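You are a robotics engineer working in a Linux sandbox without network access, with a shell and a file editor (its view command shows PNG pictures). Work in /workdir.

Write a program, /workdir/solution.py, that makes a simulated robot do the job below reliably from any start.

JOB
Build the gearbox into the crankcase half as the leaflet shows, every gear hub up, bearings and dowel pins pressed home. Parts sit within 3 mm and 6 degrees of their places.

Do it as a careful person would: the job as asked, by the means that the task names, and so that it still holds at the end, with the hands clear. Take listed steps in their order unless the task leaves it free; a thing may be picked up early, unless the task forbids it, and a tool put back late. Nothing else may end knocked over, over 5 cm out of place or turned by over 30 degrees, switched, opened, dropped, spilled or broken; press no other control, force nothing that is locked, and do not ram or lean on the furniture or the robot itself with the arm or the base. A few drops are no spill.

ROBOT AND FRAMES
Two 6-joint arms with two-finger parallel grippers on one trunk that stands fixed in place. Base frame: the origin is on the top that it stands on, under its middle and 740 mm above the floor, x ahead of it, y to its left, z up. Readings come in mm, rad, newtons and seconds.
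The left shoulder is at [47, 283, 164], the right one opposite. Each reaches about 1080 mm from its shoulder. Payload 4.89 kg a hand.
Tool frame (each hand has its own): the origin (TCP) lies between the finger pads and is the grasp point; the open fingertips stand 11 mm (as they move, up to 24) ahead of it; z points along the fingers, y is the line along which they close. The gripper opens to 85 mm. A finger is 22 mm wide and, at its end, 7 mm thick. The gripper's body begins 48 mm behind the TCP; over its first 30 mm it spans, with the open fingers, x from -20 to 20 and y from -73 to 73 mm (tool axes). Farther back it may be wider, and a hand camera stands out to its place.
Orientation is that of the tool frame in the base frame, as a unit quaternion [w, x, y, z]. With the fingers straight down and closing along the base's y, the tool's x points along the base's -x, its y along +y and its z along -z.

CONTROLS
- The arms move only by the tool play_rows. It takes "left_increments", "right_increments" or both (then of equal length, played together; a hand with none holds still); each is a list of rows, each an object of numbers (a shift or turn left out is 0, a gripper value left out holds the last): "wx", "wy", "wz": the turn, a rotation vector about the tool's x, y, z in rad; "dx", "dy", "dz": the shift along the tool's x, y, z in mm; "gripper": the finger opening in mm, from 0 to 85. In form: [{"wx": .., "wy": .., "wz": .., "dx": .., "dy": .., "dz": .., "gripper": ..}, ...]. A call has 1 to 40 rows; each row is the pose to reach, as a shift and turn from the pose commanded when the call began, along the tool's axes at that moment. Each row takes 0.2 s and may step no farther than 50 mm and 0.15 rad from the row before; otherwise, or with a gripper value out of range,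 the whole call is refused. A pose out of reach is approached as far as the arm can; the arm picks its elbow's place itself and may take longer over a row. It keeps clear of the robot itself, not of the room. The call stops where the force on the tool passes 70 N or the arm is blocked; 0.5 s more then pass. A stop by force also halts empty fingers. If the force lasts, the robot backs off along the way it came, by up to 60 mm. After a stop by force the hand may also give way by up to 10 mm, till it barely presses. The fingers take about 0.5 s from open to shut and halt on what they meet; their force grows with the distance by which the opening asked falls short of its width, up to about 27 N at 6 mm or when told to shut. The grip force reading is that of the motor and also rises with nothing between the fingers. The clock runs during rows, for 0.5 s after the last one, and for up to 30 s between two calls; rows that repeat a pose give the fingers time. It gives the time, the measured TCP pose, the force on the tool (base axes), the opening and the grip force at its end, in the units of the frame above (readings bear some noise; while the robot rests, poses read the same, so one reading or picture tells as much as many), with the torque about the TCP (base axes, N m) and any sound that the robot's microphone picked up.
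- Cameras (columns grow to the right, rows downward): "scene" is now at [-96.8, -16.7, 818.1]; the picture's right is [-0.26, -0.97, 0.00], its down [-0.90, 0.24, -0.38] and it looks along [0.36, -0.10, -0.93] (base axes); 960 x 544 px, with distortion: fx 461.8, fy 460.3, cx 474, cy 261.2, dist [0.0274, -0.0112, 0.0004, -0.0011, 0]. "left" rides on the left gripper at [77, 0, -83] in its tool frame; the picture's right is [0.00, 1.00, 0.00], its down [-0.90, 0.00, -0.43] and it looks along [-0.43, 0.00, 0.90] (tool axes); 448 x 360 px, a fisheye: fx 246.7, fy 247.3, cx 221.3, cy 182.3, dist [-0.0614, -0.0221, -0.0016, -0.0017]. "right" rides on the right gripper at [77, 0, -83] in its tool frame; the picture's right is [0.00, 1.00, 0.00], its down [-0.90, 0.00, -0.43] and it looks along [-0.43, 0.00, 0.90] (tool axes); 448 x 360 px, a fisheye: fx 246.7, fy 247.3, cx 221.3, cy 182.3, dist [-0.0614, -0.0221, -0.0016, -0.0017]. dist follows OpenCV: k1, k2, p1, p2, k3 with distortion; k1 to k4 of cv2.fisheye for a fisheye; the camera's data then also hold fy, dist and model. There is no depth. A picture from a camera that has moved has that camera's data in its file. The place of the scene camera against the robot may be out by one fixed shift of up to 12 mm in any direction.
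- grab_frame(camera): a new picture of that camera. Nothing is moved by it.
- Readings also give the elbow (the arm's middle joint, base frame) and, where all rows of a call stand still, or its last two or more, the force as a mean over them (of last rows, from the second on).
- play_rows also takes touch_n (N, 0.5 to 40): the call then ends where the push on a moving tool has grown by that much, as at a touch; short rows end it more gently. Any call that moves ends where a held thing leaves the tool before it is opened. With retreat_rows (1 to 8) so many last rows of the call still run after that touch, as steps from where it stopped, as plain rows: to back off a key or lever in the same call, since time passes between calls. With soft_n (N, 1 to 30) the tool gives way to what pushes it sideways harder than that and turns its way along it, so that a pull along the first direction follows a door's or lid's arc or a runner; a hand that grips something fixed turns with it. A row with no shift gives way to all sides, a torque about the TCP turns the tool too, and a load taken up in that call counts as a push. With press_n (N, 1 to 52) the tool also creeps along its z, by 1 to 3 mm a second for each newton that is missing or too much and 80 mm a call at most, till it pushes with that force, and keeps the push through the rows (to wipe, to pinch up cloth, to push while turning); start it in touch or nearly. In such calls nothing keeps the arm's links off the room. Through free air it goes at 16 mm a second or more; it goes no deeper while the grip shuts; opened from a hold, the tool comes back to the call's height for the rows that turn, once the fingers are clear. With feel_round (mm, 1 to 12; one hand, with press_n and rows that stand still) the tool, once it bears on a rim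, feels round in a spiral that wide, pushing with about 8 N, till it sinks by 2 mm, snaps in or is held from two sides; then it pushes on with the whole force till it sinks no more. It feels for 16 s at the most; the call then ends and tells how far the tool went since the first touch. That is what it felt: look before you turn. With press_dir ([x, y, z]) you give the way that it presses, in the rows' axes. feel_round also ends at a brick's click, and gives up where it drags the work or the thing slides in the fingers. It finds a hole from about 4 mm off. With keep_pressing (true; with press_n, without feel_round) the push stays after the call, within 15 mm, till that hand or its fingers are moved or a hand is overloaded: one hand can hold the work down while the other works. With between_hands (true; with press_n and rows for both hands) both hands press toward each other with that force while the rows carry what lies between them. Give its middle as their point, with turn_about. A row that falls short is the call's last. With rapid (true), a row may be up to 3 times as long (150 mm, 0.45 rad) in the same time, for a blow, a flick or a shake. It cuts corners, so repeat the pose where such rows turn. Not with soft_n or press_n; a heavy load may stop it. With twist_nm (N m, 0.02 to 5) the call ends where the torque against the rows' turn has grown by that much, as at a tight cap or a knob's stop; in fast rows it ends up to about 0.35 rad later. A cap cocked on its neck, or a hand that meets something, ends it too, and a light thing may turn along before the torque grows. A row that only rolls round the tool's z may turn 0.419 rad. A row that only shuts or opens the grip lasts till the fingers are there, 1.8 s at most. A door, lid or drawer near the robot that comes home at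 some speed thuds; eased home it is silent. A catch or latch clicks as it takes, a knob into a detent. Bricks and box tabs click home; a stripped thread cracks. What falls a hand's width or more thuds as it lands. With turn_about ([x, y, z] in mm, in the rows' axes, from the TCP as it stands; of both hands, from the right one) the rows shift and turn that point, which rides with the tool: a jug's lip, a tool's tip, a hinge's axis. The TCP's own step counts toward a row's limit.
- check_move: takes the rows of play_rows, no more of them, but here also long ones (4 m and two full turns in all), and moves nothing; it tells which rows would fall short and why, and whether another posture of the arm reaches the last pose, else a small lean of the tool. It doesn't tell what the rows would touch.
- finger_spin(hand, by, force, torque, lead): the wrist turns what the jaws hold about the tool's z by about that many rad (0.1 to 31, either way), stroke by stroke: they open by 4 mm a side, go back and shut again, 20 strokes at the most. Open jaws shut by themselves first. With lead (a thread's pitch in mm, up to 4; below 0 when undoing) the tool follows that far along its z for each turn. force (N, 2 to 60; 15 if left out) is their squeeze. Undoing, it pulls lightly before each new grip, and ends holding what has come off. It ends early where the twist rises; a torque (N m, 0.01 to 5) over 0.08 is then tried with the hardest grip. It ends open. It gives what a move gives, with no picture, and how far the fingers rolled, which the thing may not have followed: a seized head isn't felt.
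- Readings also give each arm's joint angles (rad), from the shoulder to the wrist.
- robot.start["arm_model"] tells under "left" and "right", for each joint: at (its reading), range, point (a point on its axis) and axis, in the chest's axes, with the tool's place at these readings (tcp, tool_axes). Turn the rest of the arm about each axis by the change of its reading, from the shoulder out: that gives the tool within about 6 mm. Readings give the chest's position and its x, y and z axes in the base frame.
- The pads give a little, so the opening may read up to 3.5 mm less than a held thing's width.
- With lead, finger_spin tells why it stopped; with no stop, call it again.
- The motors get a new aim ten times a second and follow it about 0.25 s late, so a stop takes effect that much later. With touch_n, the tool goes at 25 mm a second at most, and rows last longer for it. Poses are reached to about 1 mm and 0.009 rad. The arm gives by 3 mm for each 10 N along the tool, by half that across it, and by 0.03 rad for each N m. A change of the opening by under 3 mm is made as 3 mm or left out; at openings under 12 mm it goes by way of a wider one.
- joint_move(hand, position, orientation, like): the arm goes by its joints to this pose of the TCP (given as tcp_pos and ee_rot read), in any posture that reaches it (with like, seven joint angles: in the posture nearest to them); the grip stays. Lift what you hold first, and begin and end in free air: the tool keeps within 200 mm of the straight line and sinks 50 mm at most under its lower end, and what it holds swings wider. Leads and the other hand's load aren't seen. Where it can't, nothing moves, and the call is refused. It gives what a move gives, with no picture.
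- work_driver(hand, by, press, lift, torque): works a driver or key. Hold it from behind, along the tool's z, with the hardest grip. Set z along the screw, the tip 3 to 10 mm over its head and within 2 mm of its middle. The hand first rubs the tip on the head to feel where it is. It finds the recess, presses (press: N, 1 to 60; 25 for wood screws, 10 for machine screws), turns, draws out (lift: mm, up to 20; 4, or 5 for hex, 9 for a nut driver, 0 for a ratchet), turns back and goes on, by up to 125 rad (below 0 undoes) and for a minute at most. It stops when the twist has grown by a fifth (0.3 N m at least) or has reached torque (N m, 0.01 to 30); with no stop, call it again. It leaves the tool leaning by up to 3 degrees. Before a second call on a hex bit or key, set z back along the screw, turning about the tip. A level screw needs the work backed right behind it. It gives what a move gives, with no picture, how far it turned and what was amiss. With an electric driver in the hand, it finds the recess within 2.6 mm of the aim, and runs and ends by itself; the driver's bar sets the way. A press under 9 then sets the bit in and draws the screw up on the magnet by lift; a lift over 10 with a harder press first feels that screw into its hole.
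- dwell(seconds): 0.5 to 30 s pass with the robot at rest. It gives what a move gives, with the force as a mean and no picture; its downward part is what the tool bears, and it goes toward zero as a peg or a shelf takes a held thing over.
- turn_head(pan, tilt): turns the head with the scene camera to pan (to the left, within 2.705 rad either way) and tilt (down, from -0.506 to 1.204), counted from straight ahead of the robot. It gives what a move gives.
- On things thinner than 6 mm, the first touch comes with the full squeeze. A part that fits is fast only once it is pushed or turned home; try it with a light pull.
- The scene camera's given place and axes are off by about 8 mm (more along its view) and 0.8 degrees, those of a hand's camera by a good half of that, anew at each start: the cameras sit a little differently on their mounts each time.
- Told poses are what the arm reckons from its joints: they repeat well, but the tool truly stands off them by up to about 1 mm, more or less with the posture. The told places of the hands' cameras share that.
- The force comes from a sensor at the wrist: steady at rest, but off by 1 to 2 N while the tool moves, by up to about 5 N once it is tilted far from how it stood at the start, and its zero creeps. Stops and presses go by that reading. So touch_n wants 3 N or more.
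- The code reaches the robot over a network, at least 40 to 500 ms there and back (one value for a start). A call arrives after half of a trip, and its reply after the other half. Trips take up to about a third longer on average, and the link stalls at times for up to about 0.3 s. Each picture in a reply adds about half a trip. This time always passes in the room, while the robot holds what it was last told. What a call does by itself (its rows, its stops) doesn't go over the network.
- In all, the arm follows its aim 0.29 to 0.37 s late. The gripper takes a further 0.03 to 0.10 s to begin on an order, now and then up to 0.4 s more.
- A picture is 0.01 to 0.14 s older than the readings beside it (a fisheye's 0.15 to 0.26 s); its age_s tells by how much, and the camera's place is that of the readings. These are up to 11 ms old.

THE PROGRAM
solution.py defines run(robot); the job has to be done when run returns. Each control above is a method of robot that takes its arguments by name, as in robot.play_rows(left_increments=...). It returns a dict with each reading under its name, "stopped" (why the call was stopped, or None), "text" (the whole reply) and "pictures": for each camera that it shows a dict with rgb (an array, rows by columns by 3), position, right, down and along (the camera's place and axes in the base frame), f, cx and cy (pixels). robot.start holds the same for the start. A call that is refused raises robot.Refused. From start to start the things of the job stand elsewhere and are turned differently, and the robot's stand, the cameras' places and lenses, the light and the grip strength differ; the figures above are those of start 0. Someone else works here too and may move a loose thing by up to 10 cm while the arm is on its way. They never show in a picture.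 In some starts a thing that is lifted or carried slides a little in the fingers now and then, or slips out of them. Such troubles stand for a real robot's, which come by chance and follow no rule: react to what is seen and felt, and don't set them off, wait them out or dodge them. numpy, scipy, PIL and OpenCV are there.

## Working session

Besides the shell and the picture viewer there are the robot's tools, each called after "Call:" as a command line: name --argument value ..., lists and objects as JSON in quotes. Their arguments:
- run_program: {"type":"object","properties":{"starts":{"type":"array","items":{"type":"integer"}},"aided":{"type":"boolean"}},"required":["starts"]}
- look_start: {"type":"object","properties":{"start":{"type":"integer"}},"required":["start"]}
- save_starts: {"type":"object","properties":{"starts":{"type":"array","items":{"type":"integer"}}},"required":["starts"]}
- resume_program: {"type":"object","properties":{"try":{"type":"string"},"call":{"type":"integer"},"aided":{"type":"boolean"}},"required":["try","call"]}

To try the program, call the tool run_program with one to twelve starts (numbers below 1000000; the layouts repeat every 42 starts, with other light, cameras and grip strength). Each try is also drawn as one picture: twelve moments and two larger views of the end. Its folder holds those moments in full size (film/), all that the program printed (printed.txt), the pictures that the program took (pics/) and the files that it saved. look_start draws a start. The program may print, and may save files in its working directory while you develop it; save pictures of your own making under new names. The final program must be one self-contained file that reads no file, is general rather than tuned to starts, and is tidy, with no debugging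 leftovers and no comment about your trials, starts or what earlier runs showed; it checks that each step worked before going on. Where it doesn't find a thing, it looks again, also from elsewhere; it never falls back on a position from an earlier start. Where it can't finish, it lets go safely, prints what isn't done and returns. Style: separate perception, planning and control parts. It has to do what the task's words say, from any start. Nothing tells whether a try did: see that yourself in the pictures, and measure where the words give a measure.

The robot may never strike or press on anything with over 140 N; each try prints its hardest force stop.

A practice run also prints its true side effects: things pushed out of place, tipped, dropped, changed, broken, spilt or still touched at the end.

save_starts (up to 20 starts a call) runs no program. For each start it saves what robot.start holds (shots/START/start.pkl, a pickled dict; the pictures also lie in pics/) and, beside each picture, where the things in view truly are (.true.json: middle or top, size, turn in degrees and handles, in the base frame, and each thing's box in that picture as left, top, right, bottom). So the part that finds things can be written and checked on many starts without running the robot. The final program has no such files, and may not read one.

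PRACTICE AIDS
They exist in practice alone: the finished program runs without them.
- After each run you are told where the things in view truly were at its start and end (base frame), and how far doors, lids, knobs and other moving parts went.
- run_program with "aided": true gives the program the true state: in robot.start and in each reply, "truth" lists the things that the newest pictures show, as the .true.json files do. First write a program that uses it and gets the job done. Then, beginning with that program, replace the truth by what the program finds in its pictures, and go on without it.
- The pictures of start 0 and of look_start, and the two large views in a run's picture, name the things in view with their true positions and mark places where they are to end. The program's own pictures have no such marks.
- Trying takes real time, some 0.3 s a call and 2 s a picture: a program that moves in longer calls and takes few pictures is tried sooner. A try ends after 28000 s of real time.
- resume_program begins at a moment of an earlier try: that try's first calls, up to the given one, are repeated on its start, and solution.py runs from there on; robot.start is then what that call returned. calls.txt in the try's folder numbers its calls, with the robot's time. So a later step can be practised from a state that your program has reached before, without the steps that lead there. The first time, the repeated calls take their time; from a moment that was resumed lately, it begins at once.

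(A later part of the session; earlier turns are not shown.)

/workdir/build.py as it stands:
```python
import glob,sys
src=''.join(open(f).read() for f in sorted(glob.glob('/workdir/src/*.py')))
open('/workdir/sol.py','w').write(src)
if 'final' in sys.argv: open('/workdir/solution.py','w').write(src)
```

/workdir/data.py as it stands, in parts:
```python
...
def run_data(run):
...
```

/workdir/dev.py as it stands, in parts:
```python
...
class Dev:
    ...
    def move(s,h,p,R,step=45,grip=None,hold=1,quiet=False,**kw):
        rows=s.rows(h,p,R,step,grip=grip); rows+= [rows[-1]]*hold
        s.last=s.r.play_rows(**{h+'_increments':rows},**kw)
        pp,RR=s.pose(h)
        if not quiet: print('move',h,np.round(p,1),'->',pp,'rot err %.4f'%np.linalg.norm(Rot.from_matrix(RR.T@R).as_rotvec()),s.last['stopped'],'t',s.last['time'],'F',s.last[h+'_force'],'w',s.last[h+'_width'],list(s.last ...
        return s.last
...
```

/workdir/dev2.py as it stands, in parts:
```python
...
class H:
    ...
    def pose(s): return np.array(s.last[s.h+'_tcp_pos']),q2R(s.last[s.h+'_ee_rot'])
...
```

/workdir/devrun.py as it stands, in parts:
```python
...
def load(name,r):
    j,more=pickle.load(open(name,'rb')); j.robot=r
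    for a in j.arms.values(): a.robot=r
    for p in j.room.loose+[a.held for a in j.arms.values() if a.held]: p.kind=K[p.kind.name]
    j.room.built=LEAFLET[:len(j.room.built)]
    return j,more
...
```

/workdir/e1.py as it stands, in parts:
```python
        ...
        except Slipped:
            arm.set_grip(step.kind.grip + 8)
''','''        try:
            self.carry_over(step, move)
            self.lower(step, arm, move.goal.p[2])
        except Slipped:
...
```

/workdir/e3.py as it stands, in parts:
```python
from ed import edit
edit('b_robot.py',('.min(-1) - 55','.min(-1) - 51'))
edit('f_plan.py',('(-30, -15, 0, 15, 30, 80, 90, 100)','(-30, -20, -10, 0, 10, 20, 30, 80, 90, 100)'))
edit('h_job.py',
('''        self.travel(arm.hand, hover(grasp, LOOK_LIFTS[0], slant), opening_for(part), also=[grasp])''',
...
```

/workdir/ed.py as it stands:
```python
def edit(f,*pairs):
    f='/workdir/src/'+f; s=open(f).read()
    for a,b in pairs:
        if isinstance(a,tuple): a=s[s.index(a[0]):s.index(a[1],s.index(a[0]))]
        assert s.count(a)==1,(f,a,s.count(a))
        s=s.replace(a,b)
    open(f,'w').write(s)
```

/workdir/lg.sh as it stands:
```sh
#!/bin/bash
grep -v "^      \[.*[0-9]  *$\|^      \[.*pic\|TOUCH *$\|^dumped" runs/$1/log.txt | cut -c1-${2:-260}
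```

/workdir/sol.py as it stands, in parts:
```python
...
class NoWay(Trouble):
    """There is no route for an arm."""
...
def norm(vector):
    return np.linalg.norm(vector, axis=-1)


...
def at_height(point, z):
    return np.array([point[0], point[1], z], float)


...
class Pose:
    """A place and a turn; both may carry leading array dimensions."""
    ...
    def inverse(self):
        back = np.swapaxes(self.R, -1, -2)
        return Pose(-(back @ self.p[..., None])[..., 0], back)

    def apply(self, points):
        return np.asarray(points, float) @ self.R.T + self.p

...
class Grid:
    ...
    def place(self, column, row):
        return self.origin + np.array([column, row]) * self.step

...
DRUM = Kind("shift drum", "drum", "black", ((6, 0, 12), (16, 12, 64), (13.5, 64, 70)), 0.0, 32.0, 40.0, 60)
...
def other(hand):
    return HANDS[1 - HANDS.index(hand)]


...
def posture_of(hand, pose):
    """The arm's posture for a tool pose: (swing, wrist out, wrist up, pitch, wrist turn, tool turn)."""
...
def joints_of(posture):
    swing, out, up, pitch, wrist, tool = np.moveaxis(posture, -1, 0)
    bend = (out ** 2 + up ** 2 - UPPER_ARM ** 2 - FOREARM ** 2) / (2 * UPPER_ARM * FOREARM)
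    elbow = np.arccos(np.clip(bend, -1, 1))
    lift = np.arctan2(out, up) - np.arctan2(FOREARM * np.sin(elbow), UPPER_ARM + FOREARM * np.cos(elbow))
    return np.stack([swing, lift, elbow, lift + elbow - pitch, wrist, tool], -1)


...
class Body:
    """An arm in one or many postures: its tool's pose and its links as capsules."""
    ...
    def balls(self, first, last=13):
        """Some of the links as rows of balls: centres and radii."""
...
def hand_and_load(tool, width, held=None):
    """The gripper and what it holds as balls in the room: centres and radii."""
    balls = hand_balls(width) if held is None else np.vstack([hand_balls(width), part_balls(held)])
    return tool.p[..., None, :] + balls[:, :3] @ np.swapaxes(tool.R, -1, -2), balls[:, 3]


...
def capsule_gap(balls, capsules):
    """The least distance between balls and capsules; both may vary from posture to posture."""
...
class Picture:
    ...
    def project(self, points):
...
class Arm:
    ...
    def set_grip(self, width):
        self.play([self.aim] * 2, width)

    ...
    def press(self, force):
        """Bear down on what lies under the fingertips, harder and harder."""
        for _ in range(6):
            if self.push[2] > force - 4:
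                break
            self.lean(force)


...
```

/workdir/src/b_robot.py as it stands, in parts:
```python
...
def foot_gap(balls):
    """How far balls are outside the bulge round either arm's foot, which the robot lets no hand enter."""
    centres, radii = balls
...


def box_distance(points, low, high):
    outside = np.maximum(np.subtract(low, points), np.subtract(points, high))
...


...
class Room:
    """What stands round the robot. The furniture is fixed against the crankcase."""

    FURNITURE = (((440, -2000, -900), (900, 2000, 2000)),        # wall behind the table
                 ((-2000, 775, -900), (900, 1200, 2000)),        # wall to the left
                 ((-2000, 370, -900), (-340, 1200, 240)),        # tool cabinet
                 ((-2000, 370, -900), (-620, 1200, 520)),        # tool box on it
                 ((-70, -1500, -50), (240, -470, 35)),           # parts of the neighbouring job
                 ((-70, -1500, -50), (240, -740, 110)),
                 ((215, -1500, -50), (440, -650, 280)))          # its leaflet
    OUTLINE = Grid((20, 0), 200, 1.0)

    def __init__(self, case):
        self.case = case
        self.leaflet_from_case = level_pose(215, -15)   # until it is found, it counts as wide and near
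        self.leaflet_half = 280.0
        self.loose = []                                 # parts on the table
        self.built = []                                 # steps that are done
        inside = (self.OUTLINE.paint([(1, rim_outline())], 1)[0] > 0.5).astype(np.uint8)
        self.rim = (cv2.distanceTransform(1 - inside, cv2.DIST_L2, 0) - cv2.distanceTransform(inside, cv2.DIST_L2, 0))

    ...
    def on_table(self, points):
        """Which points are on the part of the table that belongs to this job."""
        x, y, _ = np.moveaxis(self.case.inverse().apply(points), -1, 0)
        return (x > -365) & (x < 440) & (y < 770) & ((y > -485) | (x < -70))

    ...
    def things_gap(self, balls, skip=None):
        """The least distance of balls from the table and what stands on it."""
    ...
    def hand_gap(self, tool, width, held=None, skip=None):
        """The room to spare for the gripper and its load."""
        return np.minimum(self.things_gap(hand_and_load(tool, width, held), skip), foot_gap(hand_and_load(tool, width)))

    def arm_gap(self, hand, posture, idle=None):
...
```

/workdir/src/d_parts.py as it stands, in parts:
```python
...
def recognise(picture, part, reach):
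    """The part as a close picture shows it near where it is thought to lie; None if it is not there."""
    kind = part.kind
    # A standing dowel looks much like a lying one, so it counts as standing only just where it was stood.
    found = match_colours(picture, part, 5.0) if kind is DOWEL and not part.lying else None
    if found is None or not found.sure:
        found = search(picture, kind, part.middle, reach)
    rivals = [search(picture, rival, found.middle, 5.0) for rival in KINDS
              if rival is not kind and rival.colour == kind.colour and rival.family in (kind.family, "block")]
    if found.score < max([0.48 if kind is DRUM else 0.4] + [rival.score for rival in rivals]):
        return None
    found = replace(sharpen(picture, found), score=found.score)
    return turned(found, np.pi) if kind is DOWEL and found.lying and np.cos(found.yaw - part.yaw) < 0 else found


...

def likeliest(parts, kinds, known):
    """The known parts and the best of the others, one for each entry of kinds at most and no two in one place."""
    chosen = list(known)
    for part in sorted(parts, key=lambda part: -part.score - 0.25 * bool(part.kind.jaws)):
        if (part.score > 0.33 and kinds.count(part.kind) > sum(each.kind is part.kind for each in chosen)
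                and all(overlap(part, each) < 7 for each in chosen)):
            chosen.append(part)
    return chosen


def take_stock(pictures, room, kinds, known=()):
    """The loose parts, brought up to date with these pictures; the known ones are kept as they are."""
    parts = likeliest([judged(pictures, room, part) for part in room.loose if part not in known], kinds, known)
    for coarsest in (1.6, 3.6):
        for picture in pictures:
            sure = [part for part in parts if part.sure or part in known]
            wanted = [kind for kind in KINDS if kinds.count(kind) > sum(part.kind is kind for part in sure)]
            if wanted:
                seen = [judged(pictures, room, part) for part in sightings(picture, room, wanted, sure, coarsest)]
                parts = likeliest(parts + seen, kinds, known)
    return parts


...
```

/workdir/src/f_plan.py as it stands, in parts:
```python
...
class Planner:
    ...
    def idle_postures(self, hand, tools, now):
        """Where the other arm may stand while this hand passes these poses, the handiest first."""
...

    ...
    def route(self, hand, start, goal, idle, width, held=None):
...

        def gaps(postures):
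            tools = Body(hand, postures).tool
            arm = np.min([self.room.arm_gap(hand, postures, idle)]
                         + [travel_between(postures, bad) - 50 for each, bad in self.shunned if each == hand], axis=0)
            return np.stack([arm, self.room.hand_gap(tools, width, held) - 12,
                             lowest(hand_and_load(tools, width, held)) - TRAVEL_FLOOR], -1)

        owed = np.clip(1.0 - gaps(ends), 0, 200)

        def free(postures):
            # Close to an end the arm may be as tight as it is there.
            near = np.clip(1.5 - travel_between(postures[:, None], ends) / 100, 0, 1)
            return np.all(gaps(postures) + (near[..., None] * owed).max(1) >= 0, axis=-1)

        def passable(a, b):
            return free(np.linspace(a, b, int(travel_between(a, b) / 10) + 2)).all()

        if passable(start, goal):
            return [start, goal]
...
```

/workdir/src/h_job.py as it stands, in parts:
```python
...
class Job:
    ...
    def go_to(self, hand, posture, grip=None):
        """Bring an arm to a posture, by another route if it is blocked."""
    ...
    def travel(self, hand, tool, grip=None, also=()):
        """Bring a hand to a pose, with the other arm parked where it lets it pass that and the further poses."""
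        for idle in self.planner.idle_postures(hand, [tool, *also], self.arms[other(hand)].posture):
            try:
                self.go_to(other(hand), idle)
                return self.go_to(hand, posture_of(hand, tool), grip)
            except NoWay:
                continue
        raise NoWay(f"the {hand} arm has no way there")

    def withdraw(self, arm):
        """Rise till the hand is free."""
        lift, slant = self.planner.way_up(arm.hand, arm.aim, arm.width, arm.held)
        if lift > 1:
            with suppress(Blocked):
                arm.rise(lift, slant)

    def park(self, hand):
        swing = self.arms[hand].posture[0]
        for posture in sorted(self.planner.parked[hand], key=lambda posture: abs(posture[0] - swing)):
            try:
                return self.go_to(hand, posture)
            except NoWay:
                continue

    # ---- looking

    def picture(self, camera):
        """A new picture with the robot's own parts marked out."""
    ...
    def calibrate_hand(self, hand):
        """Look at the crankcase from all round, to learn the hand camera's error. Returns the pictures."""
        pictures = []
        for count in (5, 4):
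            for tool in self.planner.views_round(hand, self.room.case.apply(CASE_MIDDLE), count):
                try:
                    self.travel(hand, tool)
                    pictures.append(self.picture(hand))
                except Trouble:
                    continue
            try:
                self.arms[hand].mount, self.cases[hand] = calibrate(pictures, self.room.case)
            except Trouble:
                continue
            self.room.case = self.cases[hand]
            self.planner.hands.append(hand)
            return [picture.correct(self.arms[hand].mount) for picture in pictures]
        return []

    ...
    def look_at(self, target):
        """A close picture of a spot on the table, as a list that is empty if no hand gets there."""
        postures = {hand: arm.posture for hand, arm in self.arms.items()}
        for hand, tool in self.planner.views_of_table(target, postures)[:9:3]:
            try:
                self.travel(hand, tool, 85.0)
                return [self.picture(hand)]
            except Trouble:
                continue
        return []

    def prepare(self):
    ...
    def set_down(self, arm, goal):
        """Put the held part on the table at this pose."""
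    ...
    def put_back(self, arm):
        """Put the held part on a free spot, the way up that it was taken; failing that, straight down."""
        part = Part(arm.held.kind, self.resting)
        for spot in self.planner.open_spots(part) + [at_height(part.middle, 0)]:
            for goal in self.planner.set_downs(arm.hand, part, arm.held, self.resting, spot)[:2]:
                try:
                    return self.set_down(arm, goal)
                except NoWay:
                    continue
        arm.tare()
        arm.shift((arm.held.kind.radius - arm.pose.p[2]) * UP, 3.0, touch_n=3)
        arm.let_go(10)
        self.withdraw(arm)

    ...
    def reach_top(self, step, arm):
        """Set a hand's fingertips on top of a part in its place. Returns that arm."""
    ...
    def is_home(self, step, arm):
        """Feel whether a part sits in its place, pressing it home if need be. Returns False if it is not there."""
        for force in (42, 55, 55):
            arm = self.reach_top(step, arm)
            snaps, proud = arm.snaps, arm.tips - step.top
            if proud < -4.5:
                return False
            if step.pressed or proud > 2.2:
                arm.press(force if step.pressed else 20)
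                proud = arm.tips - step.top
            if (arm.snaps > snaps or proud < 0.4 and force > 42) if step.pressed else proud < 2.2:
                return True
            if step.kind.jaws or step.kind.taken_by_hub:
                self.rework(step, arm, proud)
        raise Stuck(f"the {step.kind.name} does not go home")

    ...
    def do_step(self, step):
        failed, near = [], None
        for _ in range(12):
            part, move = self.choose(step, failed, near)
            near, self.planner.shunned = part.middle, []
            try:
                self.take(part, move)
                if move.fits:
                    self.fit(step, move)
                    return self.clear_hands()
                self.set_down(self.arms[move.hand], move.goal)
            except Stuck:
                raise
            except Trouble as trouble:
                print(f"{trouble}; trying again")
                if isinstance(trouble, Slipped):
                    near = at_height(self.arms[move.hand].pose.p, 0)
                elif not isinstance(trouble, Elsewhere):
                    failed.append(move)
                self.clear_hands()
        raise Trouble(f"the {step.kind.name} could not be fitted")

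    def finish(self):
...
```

View /workdir/v/a.png

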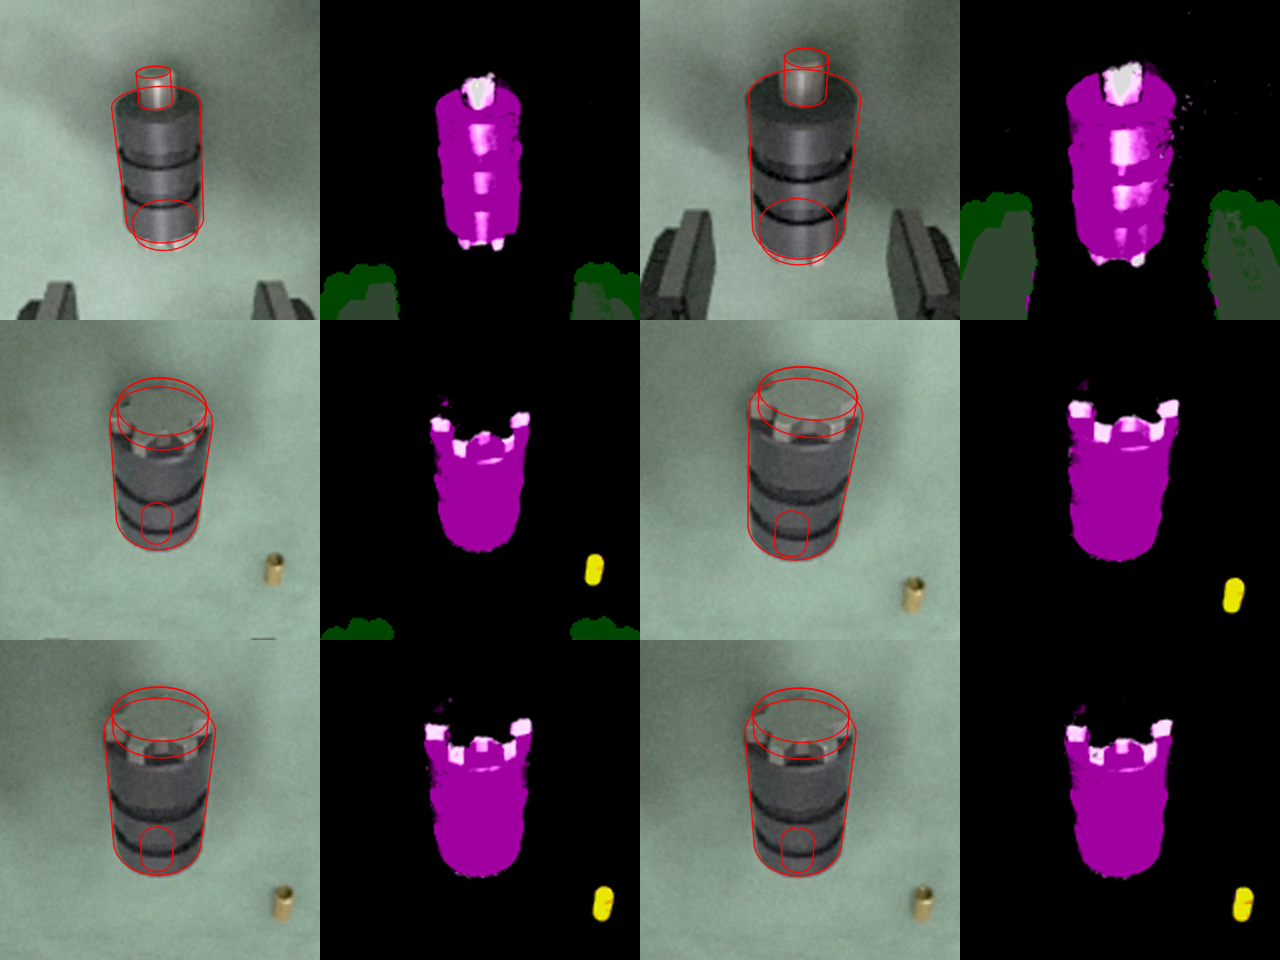

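```bash
cd /workdir && ls runs/023_start69 runs/023_start69/film; head -12 runs/023_start69/log.txt | cut -c1-200; ./lg.sh 023_start69 | head -8; sed -n '/look_at \[644.5/,/look_at \[304.5/p' runs/023_start69/log.txt | cut -c1-170
```

```text
runs/023_start69:
calls.txt
events.pkl
film
film.png
held_1.pkl
held_4.pkl
held_7.pkl
held_8.pkl
job_0.pkl
job_1.pkl
job_2.pkl
job_3.pkl
job_4.pkl
job_6.pkl
job_7.pkl
job_8.pkl
log.txt
pics
printed.txt
shots.pkl
solution.py

runs/023_start69/film:
00_0s.png
01_26s.png
02_84s.png
03_131s.png
04_193s.png
05_276s.png
06_420s.png
07_611s.png
08_762s.png
09_882s.png
10_1037s.png
11_1114s.png
      [1] l n10 [240.1, 285.9, 591.7] F [0.3, 0.1, -0.1] w 85.3 t 2.8  
      [2] r n13 [239.8, -285.7, 592.3] F [-0.4, 0.3, 0.1] w 85.3 t 6.2  
      [3] pic scene #3
      [5] pic scene #4
   case [ 191.4 -104.2    0. ] 0 leaflet [ 429.7 -111.2    0. ] 220.0
      [6] l n21 [318.7, -25.9, 260.5] F [0.2, -0.3, -0.3] w 85.3 t 13.6  
      [7] l n6 [275.5, -131.2, 178.2] F [0.6, 0.4, -0.5] w 85.3 t 15.6  
      [8] pic left #5
      [9] l n11 [255.9, -57.4, 178.4] F [0.6, -1.0, -0.1] w 85.3 t 18.9  
      [10] pic left #6
      [11] l n8 [212.6, -70.5, 144.2] F [0.3, -0.8, 0.5] w 85.3 t 21.5  
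      [12] pic left #7
   case [ 191.4 -104.2    0. ] 0 leaflet [ 429.7 -111.2    0. ] 220.0
   cal left 5 [ 1.  -3.2  1.  -0.2  0.1 -0.1] [203.  -92.5   0. ]
   cal right 5 [-3.5 -1.8  0.4  0.2  0.3 -0.1] [204.2 -91.3   0. ]
   look_at [118.3 264.3   0. ]
   look_at [388.3 251.3   0. ]
   look_at [ 431.  -406.9    0. ]
   look_at [137.2  62.1   0. ]
   look_at [  71.  -117.9    0. ]
   look_at [644.5 278.6   0. ]
      [238] l n20 [582.6, 274.5, 168.2] F [-0.5, -1.8, 0.7] w 79.9 t 489.6 !!STOP stopped in row 19 (left hand): the force on the tool passed its limit at 70 N (the readi
      [239] l n3 [529.4, 195.8, 242.9] F [0.9, -1.6, 0.3] w 79.9 t 491.0  
      [240] l n12 [578.4, 263.2, 235.3] F [-2.1, -2.7, 0.1] w 84.2 t 492.8 !!STOP stopped in row 6 (left hand): the force on the tool passed its limit at 70 N (the readin
      [241] l n3 [538.3, 205.5, 242.0] F [0.4, -1.6, -0.3] w 85.3 t 494.3  
      [242] l n12 [583.8, 317.1, 125.5] F [-2.4, -2.5, 1.3] w 85.0 t 497.5 !!STOP stopped in row 12 (left hand): the force on the tool passed its limit at 70 N (the readi
      [243] l n3 [498.2, 256.8, 163.0] F [0.2, -1.6, -0.3] w 85.3 t 498.9  
      [244] r n12 [43.2, -197.2, 591.7] F [-0.9, -1.2, -0.1] w 85.3 t 502.2  
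      [245] l n18 [581.6, 339.7, 95.4] F [-2.6, -0.3, 1.3] w 80.6 t 508.9 !!STOP stopped in row 16 (left hand): the force on the tool passed its limit at 70 N (the readin
      [246] l n3 [492.8, 287.4, 103.7] F [0.7, -2.0, 0.2] w 81.4 t 510.4  
      [247] r n6 [153.3, -216.3, 591.5] F [-0.6, -0.8, 0.4] w 85.3 t 518.5  
      [248] r n6 [239.3, -286.2, 592.4] F [-0.1, -1.1, 0.2] w 85.3 t 526.6  
      [249] l n13 [594.9, 421.6, 104.0] F [-0.2, -0.8, 0.7] w 85.3 t 531.4 !!STOP stopped in row 12 (left hand): the force on the tool passed its limit at 70 N (the readi
      [250] l n3 [576.7, 443.5, 100.8] F [-0.3, -0.7, 0.9] w 85.3 t 532.9  
      [251] l n14 [591.2, 355.2, 109.5] F [-2.0, -1.4, 1.9] w 85.3 t 535.9 !!STOP stopped in row 10 (left hand): the force on the tool passed its limit at 70 N (the readi
      [252] l n3 [530.2, 326.6, 109.5] F [0.1, -1.5, 0.5] w 85.3 t 537.4  
      [253] l n16 [589.2, 346.7, 158.3] F [-0.1, -1.1, 0.3] w 85.0 t 540.3 !!STOP stopped in row 7 (left hand): the force on the tool passed its limit at 70 N (the readin
      [254] l n3 [567.3, 335.7, 150.6] F [0.2, -1.0, 0.7] w 85.3 t 541.8  
      [255] l n23 [571.9, 296.7, 129.7] F [-0.2, -0.4, 0.8] w 85.3 t 547.4  
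      [256] l n17 [574.5, 253.6, 109.5] F [-1.6, 2.1, -0.5] w 85.3 t 551.6  
      [257] pic left #59
   look_at [-155.5 -341.4    0. ]
      [258] r n16 [-100.0, -264.6, 175.7] F [-0.1, -0.6, 0.3] w 85.3 t 556.0  !!SHORT row 14 (row 14: the arm would meet the robot's body; short by 29.0 mm and 0.052 rad)
      [259] r n3 [-38.0, -221.8, 254.6] F [-0.6, -0.2, -0.7] w 85.3 t 557.5  
      [260] r n11 [-129.9, -298.3, 142.0] F [-0.8, -0.5, 0.3] w 85.3 t 560.5  !!SHORT row 10 (row 10: the arm would meet the robot's body; short by 6.0 mm and 0.017 rad) 
      [261] r n3 [-119.0, -274.0, 228.0] F [-0.7, -0.7, -0.2] w 85.3 t 561.9  
      [262] l n22 [246.9, 288.7, 586.1] F [0.2, 0.3, -0.2] w 85.3 t 567.1  
      [263] l n1 [242.2, 287.5, 594.3] F [0.2, -0.2, -0.5] w 85.3 t 568.1  
      [264] r n10 [-134.5, -302.7, 125.2] F [-0.9, -0.5, -0.2] w 85.3 t 571.3  
      [265] pic right #60
   look_at [24.5 18.6  0. ]
      [266] l n13 [208.0, 592.1, 593.8] F [0.2, -0.7, 0.1] w 85.3 t 575.6  
      [267] r n24 [23.9, 62.9, 124.0] F [-0.8, -0.9, 0.6] w 85.3 t 586.2  
      [268] pic right #61
   look_at [384.5 478.6   0. ]
      [269] l n13 [320.9, 462.8, 592.9] F [0.1, -0.1, -0.2] w 85.3 t 611.1  !!SHORT row 11 (row 11: the arm would meet the other arm; short by 39.0 mm and 0.087 rad) 
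      [270] l n3 [337.3, 556.7, 592.1] F [0.3, -0.3, -0.1] w 85.3 t 612.5  
      [271] l n10 [309.6, 437.1, 624.4] F [0.4, 0.1, -0.2] w 85.3 t 615.0  !!SHORT row 8 (row 8: the arm would meet the other arm; short by 31.0 mm and 0.07 rad) 
      [272] l n3 [321.3, 465.5, 641.8] F [0.6, -0.6, -0.5] w 85.3 t 616.4  
      [273] l n9 [299.3, 414.5, 646.7] F [0.3, 0.1, -0.3] w 85.3 t 618.8  !!SHORT row 7 (row 7: the arm would meet the other arm; short by 32.0 mm and 0.035 rad) 
      [274] l n3 [307.0, 432.6, 662.5] F [-0.1, -0.8, -0.3] w 85.3 t 620.2  
      [275] l n8 [292.2, 404.7, 656.7] F [1.0, -0.5, -0.1] w 85.3 t 631.3  !!SHORT row 5 (row 5: the arm would meet the other arm; short by 4.0 mm and 0.0 rad) 
      [276] l n3 [298.8, 415.0, 673.5] F [0.5, -0.1, -0.3] w 85.3 t 632.7  
      [277] l n11 [287.5, 396.2, 665.1] F [0.5, 0.0, 0.2] w 85.3 t 634.9  !!SHORT row 6 (row 6: the arm would meet the other arm; short by 16.0 mm and 0.017 rad) 
      [278] l n3 [292.8, 404.5, 680.2] F [0.4, -0.1, -0.2] w 85.3 t 636.3  
      [279] l n10 [342.0, 421.4, 620.0] F [0.9, -0.1, 0.0] w 85.3 t 639.0  !!SHORT row 8 (row 8: the arm would meet the other arm; short by 31.0 mm and 0.0 rad) 
      [280] l n3 [388.2, 445.8, 642.2] F [0.2, -0.4, -0.2] w 85.3 t 640.4  
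      [281] r n29 [399.9, 438.3, 124.8] F [-0.5, -1.6, -0.4] w 85.3 t 650.1  
      [282] pic right #62
   look_at [  4.5 458.6   0. ]
      [283] l n23 [139.9, 538.9, 612.9] F [0.8, -0.5, -0.2] w 85.3 t 657.2  
      [284] l n26 [6.7, 536.4, 359.6] F [0.6, -1.5, 0.7] w 85.3 t 662.2  !!SHORT row 21 (row 21: the arm would meet the other arm; short by 22.0 mm and 0.0 rad) 
      [285] l n3 [36.9, 526.3, 454.7] F [0.1, -0.5, -0.1] w 85.3 t 663.6  
      [286] l n12 [-52.4, 555.7, 183.2] F [0.5, -0.5, 0.7] w 85.3 t 666.9  
      [287] pic left #63
   look_at [304.5 -81.4   0. ]
```

```bash
cd /workdir && python - <<'E'
from data import *
shots,M,pic=run_data('023_start69')
c=M['left'][1]; print(c.p)
a=pic(shots[59]); b=pic(shots[4]); ims=[]
for p in (a,b):
    im=(255*(p.rgb[:,:,::-1]/255)**0.7).astype(np.uint8); z=2 if p is a else 720/544; im=cv2.resize(im,None,fx=z,fy=z)
    for x,col in ((380,(0,0,255)),(400,(0,255,255)),(440,(255,0,0))):
        P=c.apply([(x,y,0) for y in range(-600,800,20)]); cv2.polylines(im,[((p.project(P)+.5)*z).astype(np.int32)],False,col,1)
    ims.append(im)
cv2.imwrite('v/a.png',np.hstack(ims))
ev=pickle.load(open('runs/023_start69/events.pkl','rb'))
for n,h,st,s in ev:
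    w,x,y,z=s[h+'_ee_rot']; pose=Pose(np.array(s[h+'_tcp_pos']),Rotation.from_quat([x,y,z,w]).as_matrix())
    if 'STOP' in st:
        C,R=hand_and_load(pose,85); i=np.argmax(C[:,0]+R); print(n,pose.R[:,2],C[i]-c.p,R[i])
    else:
        o=other(h); w,x,y,z=s[o+'_ee_rot']; po=Pose(np.array(s[o+'_tcp_pos']),Rotation.from_quat([x,y,z,w]).as_matrix())
        B=Body(h,posture_of(h,pose)); O=Body(o,posture_of(o,po))
        g=np.array([[capsule_gap(B.balls(i,i+1),O.links[j:j+1]) for j in range(13)] for i in range(13)]); print(n,st[:70],g.min(),np.unravel_index(g.argmin(),g.shape),po.p, s[o+'_joint angles'],joints_of(posture_of(o,po)))
E
```

```text
[203.  -92.5   0. ]
238 [ 0.1 -0.6 -0.8] [438.2 388.5 202.5] 10.0
240 [ 0.1 -0.6 -0.8] [427.2 390.3 276. ] 19.0
242 [ 0.2 -0.7 -0.7] [436.4 442.5 155.3] 10.0
245 [ 0.1 -0.7 -0.7] [437.7 458.  125.5] 10.0
249 [ 0.4 -0.5 -0.8] [437.8 554.  141. ] 10.0
251 [ 0.3 -0.5 -0.8] [437.7 478.4 150.4] 10.0
253 [ 0.3 -0.6 -0.8] [437.3 472.5 195. ] 10.0
258  !!SHORT row 14 (row 14: the arm would meet the robot's body; short by 369.8236875172348 (np.int64(6), np.int64(2)) [574.4 253.8 109.3] [0.237, 0.332, 0.0, 2.328, 3.348, 1.967, -2.697] [ 0.2  0.3  2.3  3.3  2.  -2.7]
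260  !!SHORT row 10 (row 10: the arm would meet the robot's body; short by 397.50067325850557 (np.int64(6), np.int64(2)) [574.4 253.7 109.3] [0.237, 0.333, 0.0, 2.328, 3.349, 1.967, -2.697] [ 0.2  0.3  2.3  3.3  2.  -2.7]
269  !!SHORT row 11 (row 11: the arm would meet the other arm; short by 39 5.974654206780727 (np.int64(2), np.int64(7)) [ 23.9  63.4 124.2] [1.407, 0.372, 0.0, 1.667, 1.518, 1.653, -0.143] [ 1.4  0.4  1.7  1.5  1.7 -0.1]
271  !!SHORT row 8 (row 8: the arm would meet the other arm; short by 31.0 6.960464643091399 (np.int64(2), np.int64(7)) [ 24.1  63.7 124.1] [1.407, 0.372, 0.0, 1.667, 1.517, 1.653, -0.143] [ 1.4  0.4  1.7  1.5  1.7 -0.1]
273  !!SHORT row 7 (row 7: the arm would meet the other arm; short by 32.0 6.919945678364428 (np.int64(2), np.int64(7)) [ 24.1  63.7 124.1] [1.407, 0.372, 0.0, 1.667, 1.517, 1.653, -0.143] [ 1.4  0.4  1.7  1.5  1.7 -0.1]
275  !!SHORT row 5 (row 5: the arm would meet the other arm; short by 4.0  7.038605857987946 (np.int64(2), np.int64(7)) [ 24.1  63.6 124.1] [1.407, 0.372, 0.0, 1.667, 1.517, 1.653, -0.143] [ 1.4  0.4  1.7  1.5  1.7 -0.1]
277  !!SHORT row 6 (row 6: the arm would meet the other arm; short by 16.0 6.072567325312107 (np.int64(2), np.int64(7)) [ 24.1  63.6 124.1] [1.407, 0.372, 0.0, 1.667, 1.517, 1.653, -0.143] [ 1.4  0.4  1.7  1.5  1.7 -0.1]
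279  !!SHORT row 8 (row 8: the arm would meet the other arm; short by 31.0 5.354488708747951 (np.int64(2), np.int64(7)) [ 24.   63.6 124.1] [1.407, 0.372, 0.0, 1.667, 1.517, 1.653, -0.143] [ 1.4  0.4  1.7  1.5  1.7 -0.1]
284  !!SHORT row 21 (row 21: the arm would meet the other arm; short by 22 30.12572127401984 (np.int64(3), np.int64(7)) [399.8 438.3 125.1] [0.937, 0.972, 0.0, 0.855, 2.138, 1.143, 2.225] [0.9 1.  0.9 2.1 1.1 2.2]
```

View /workdir/v/a.png

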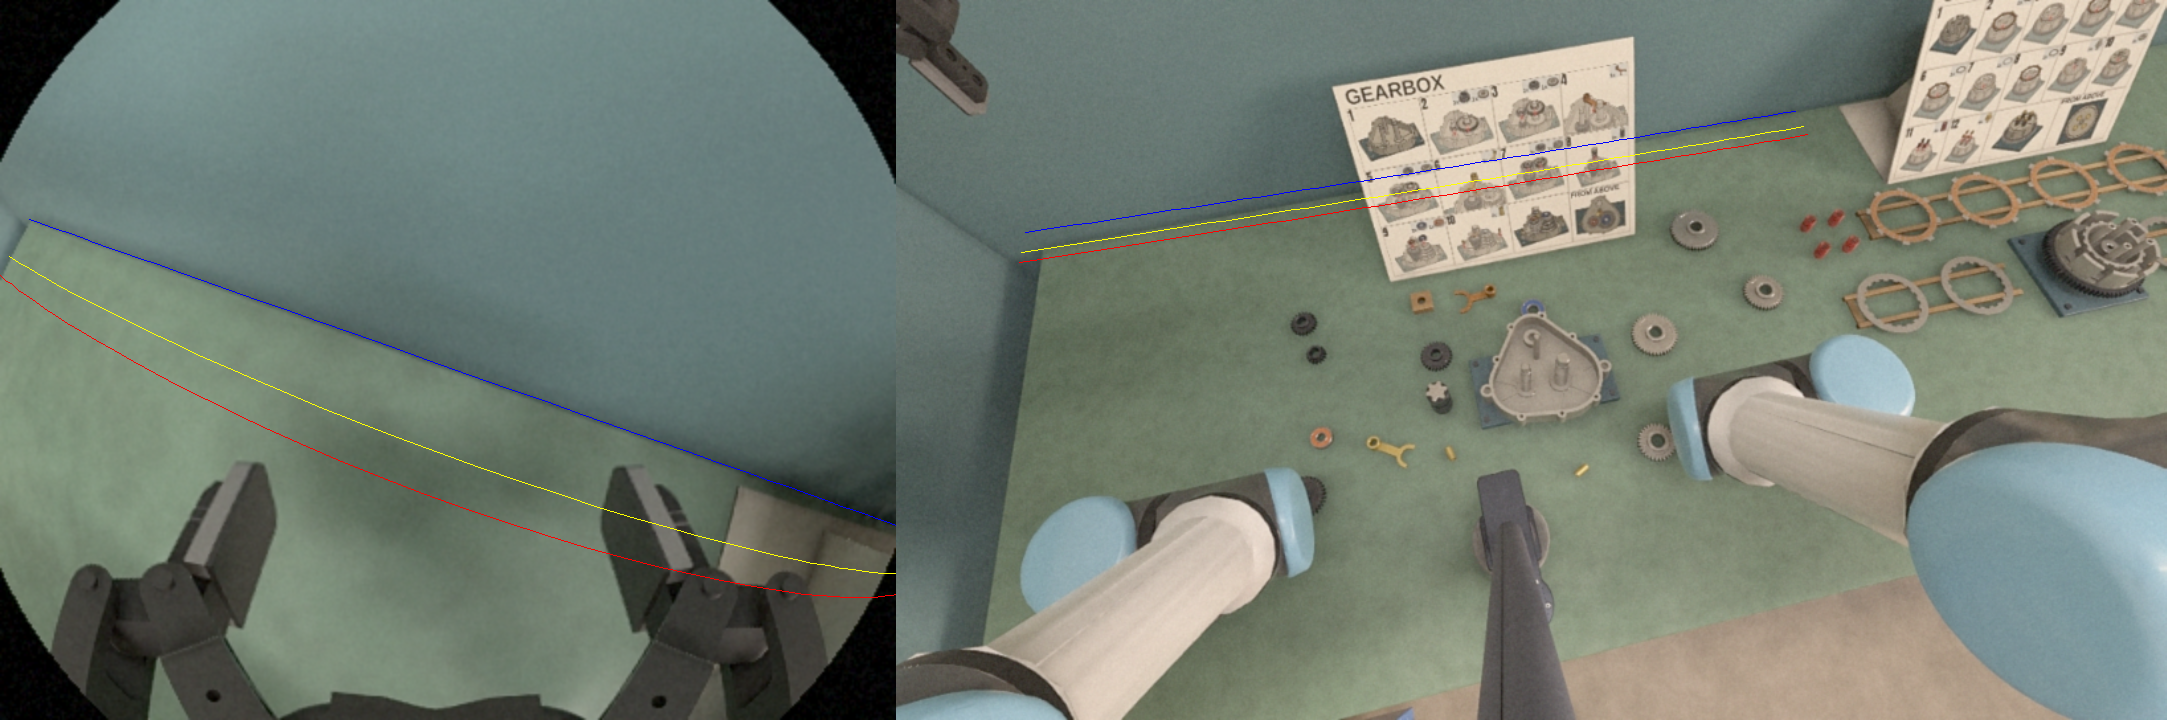

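```bash
cd /workdir && grep -h -A8 "shift fork: .* fit" runs/02[0-3]*/log.txt /dev/null | grep -c . ; for f in runs/02[0-3]*/log.txt; do grep -v "^      \[" $f | awk '/^[a-z].*: (left|right)/{k=$1" "$2" "$3} /proud/{print k,$2}'; done | sed 's/: left//;s/: right//;s/pin: .*t /pin /' | python -c "
import sys,collections,numpy as np
d=collections.defaultdict(list)
for l in sys.stdin:
    w=l.split(); d[' '.join(w[:-1])].append(float(w[-1]))
for k,v in d.items(): print(k,len(v),np.percentile(v,[0,10,50,90,100]).round(1))
"
python - <<'E'
from ed import edit
edit('b_robot.py',
(('    FURNITURE = (','    OUTLINE'),'''    WALLS = (((440, -2000, -900), (900, 2000, 2000)),           # behind the table
             ((-2000, 775, -900), (900, 1200, 2000)),           # to the left
             ((-2000, 370, -900), (-340, 1200, 240)))           # tool cabinet
    FURNITURE = WALLS + (((-2000, 370, -900), (-620, 1200, 520)),   # tool box on the cabinet
                         ((-70, -1500, -50), (240, -470, 35)),      # parts of the neighbouring job
                         ((-70, -1500, -50), (240, -740, 110)),
                         ((215, -1500, -50), (440, -650, 280)))     # its leaflet
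'''),
("""        return np.minimum(self.things_gap(hand_and_load(tool, width, held), skip), foot_gap(hand_and_load(tool, width)))
""","""        centres, radii = hand_and_load(tool, width, held)
        local = self.case.inverse().apply(centres)
        walls = [(box_distance(local, low, high) - radii).min(-1) - 10 for low, high in self.WALLS]
        return np.min([self.things_gap((centres, radii), skip), foot_gap(hand_and_load(tool, width)), *walls], axis=0)
"""),
("""        self.built = []                                 # steps that are done
""","""        self.doubted = []                               # sightings that came to nothing
        self.built = []                                 # steps that are done
"""),
("return (x > -365) & (x < 440) & (y < 770)","return (x > -355) & (x < 425) & (y < 760)"),
)
edit('f_plan.py',("""        owed = np.clip(1.0 - gaps(ends), 0, 200)
""","""        owed = np.clip(1.0 - gaps(ends), 0, 200)
        if owed[1, 0] > 13:
            raise NoWay(f"the {hand} arm has no room there")
"""))
edit('d_parts.py',("0.48 if kind is DRUM else 0.4","0.48 if kind is DRUM and not found.lying else 0.4"),
("""def likeliest(parts, kinds, known):
    \"\"\"The known parts and the best of the others, one for each entry of kinds at most and no two in one place.\"\"\"
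    chosen = list(known)
""","""def believed(room, part):
    \"\"\"A poor match does not count where such sightings have come to nothing several times.\"\"\"
    doubts = sum(each.kind is part.kind and norm(each.middle - part.middle) < 40 for each in room.doubted)
    return part.sure or part.score > 0.33 and doubts < (3 if part.score > 0.45 else 1)


def likeliest(room, parts, kinds, known):
    \"\"\"The known parts and the best of the others, one for each entry of kinds at most and no two in one place.\"\"\"
    chosen = list(known)
"""),("        if (part.score > 0.33 and kinds.count","        if (believed(room, part) and kinds.count"),
("parts = likeliest([judged","parts = likeliest(room, [judged"),("parts = likeliest(parts + seen","parts = likeliest(room, parts + seen"))
edit('h_job.py',
(("        for idle in self.planner.idle_postures","    def withdraw"),'''        for retreat in (False, True):
            if retreat:
                self.park(hand)
            for idle in self.planner.idle_postures(hand, [tool, *also], self.arms[other(hand)].posture):
                with suppress(NoWay):
                    self.go_to(other(hand), idle)
                    return self.go_to(hand, posture_of(hand, tool), grip)
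        raise NoWay(f"the {hand} arm has no way there")

'''),
("""            try:
                return self.go_to(hand, posture)
            except NoWay:
                continue
""","""            with suppress(NoWay):
                return self.go_to(hand, posture)
"""),
("""            try:
                self.travel(hand, tool, 85.0)
                return [self.picture(hand)]
            except Trouble:
                continue
""","""            with suppress(Trouble):
                self.travel(hand, tool, 85.0)
                return [self.picture(hand)]
"""),
("""                try:
                    self.travel(hand, tool)
                    pictures.append(self.picture(hand))
                except Trouble:
                    continue
""","""                with suppress(Trouble):
                    self.travel(hand, tool)
                    pictures.append(self.picture(hand))
"""),
("""                try:
                    return self.set_down(arm, goal)
                except NoWay:
                    continue
""","""                with suppress(NoWay):
                    return self.set_down(arm, goal)
"""),
("            if step.pressed or proud > 2.2:\n","            if step.pressed or proud > 2.2 and not step.kind.jaws:\n"),
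("""> 15:
                raise
""","""> 15:
                raise
            arm.set_grip(step.kind.grip + 8)
"""),
("""                if isinstance(trouble, Slipped):
                    near = at_height(self.arms[move.hand].pose.p, 0)
                elif not isinstance(trouble, Elsewhere):
                    failed.append(move)
""","""                if isinstance(trouble, Slipped):
                    near = at_height(self.arms[move.hand].pose.p, 0)
                elif not isinstance(trouble, Elsewhere) or part not in self.room.loose:
                    failed.append(move)
                    self.room.doubted += [part] * (not part.sure)
                    self.room.loose = [each for each in self.room.loose if believed(self.room, each)]
"""),
("        failed, near = [], None\n","        failed, near, self.room.doubted = [], None, []\n"))
E
python build.py && cat t6.py
```

```text
409
smallest black gear: 19 [-1.  -0.8 -0.4 -0.2  0.1]
largest silver gear: 19 [-0.9 -0.6 -0.1  0.   0.2]
small black gear: 19 [-1.  -0.7 -0.5  0.   0.6]
large silver gear: 19 [-0.8 -0.5  0.   0.2  0.3]
wide shift fork: 19 [-7.1 -2.  -1.7 -1.4 -1. ]
large black gear: 19 [-0.7 -0.5 -0.1  0.2  0.4]
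small silver gear: 19 [-0.4 -0.3  0.1  0.3  0.6]
narrow shift fork: 20 [-2.6 -2.4 -2.  -1.2 18.7]
largest black gear: 20 [-0.9 -0.3  0.   3.7  5. ]
smallest silver gear: 17 [-6.  -0.3  0.3  0.4  0.5]
shift drum 17 [-6.3 -3.  -0.3 -0.1  0. ]
small ball bearing: 17 [-6.7  1.   1.3  1.8 10.3]
large ball bearing: 16 [0.5 1.1 1.4 1.6 1.6]
dowel pin 27 [-7.6 -7.2  1.   1.2  1.3]
from devrun import *; from tr import *; import time,sys
from lay import parts
C=pickle.load(open('cases.pkl','rb'))
def room_of(s):
    r=Room(level_pose(*C[s][0][:2])); r.loose=[part_of(t) for t in parts(s)]+[Part(BLOCK,r.case@level_pose(195,165))]
    for t in truth(s):
        if 'gearbox leaf' in t['name']: r.leaflet_from_case=r.case.inverse()@level_pose(*t['centre'][:2],(t['yaw']+90)*DEG)@level_pose(-96,0); r.leaflet_half=220
    return r
if __name__=='__main__':
  for s in map(int,sys.argv[1:]):
    r=room_of(s); P=Planner(r); o=[]; t=time.time()
    P.hands=[h for h in HANDS if len(P.views_round(h,r.case.apply(CASE_MIDDLE),5))>=3]
    for st in LEAFLET:
        ps=[p for p in r.loose if p.kind is st.kind]
        if not ps: o.append('?'); r.built.append(st); continue
        p,m=min(((p,P.best_move(p,st,[])) for p in ps),key=lambda c:c[1].cost if c[1] else 1e9)
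        if m is None: o.append('[NONE '+short(st.kind)+']')
        else:
            o.append(f"{m.hand[0]}{m.cost:.0f}" if m.fits else f"[{short(st.kind)} {m.hand[0]}{m.cost:.0f}{'s'*(m.slant>0)}{'U'*bool(p.lying and m.goal.R[2,2]>.9)}]")
            if m.fits and m.goal.p[2]>st.seat+(11 if st.seat<27 and st.kind.family=='gear' else 0): o[-1]+=f"+{m.goal.p[2]-st.seat:.0f}"
            if m.fits:
                tool=m.goal@m.held.pose.inverse(); w=2*st.kind.bore+(6 if st.pressed else 4) if st.kind.bore else 0.
                pr=P.presses(st,w,m.hand,tool)
                if not pr: o[-1]+='(NOPRESS)'
                elif st.kind is not DOWEL and (pr[0][0]!=m.hand or norm(to_rotvec(tool.R.T@pr[0][1].R))>0.05): o[-1]+='(~)'
        r.loose.remove(p); r.built.append(st)
    print(s,C[s][0][:2].round(),''.join(h[0] for h in P.hands),' '.join(o),round(time.time()-t),flush=True)
```

```bash
cd /workdir && python - <<'E'
from ed import edit
edit('h_job.py',(("        for force in (42, 55, 55):","            if step.kind.jaws or step.kind.taken_by_hub"),'''        allowed = 1.0 if step.kind.jaws else 2.2
        for force in (42, 55, 55):
            arm = self.reach_top(step, arm)
            snaps, proud = arm.snaps, arm.tips - step.top
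            if proud < -4.5:
                return False
            if step.pressed or proud > allowed and not step.kind.jaws:
                arm.press(force if step.pressed else 20)
                proud = arm.tips - step.top
            if (arm.snaps > snaps or proud < 0.4 and force > 42) if step.pressed else proud < allowed:
                return True
'''))
E
python build.py final && (timeout 550 python t6.py 0 1 3 4 15 21 & timeout 550 python t6.py 2 5 6 7 27 33; wait)
```

```text
0 [155. -42.] lr l7 l6 l0 l0 l0 l0 [smsi l12] l0 l0 l0 r0 r0 l0 r3 l4 20
2 [255. 158.] lr l7 l4 [smbl l12] l0 l0 l0 l0 l0 r3 l0 [shdr l15] l0 l0 l3+1 r5 21
5 [255. 157.] lr l7 l4 r0 l0 l0 [labl l12] l0 l0 r0 l0 l0 l0 l0 l3+1 r5 18
1 [304. 408.] lr l7 l4 [smbl r12] l0 l0 l0 l0 l0 l0 l0 [shdr l12] l0 l0 l3 [dopi r31s] 22
3 [305. 207.] lr l7 l4 l0 l0 l0 l0 l0 l4 r0 l0 l0 [smba r13s] l0 l3 [dopi r27s] 18
6 [205.   8.] lr r7 r4 [smbl r15] r0 r0 r0 [smsi r18] l0 r0 r0 r0 r0 r0 l3 r3 22
7 [305. 208.] lr l7 l4 [smbl r16] l0 l0 r0 l0 l0 l0 l0 l0 r0 l0 l3 l3 19
4 [305. 208.] lr l7 l4 l0 l0 [wish l27] r1 l0 l0 [XLbl l12] l0 [shdr l12] l0 l0 l3 l5 32
27 [204. -92.] lr r7 r4 r0 [lasi r12] r0 r0 [smsi r12] r0 [XLbl r14s] [XSsi r15] r0 r0 r0 l3 [dopi r9] 29
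15 [255. 158.] lr l7 l4 r0 l0 l0 [labl l16s] l0 l0 l0 [XSsi l12] l0(~) r0 l0 l3+1 [dopi r27s] 33
33 [205.   8.] lr r7 [XLsi r12] r0 [lasi r18] r0 r0 r0 l0 r0 r0 r0 r1 r0 l5 r9 20
21 [205. 108.] lr l7 l4 r1 l0 l0 r0 l0 l0 l0 l0 l0 r0 [laba l23] r3 l3 28
```

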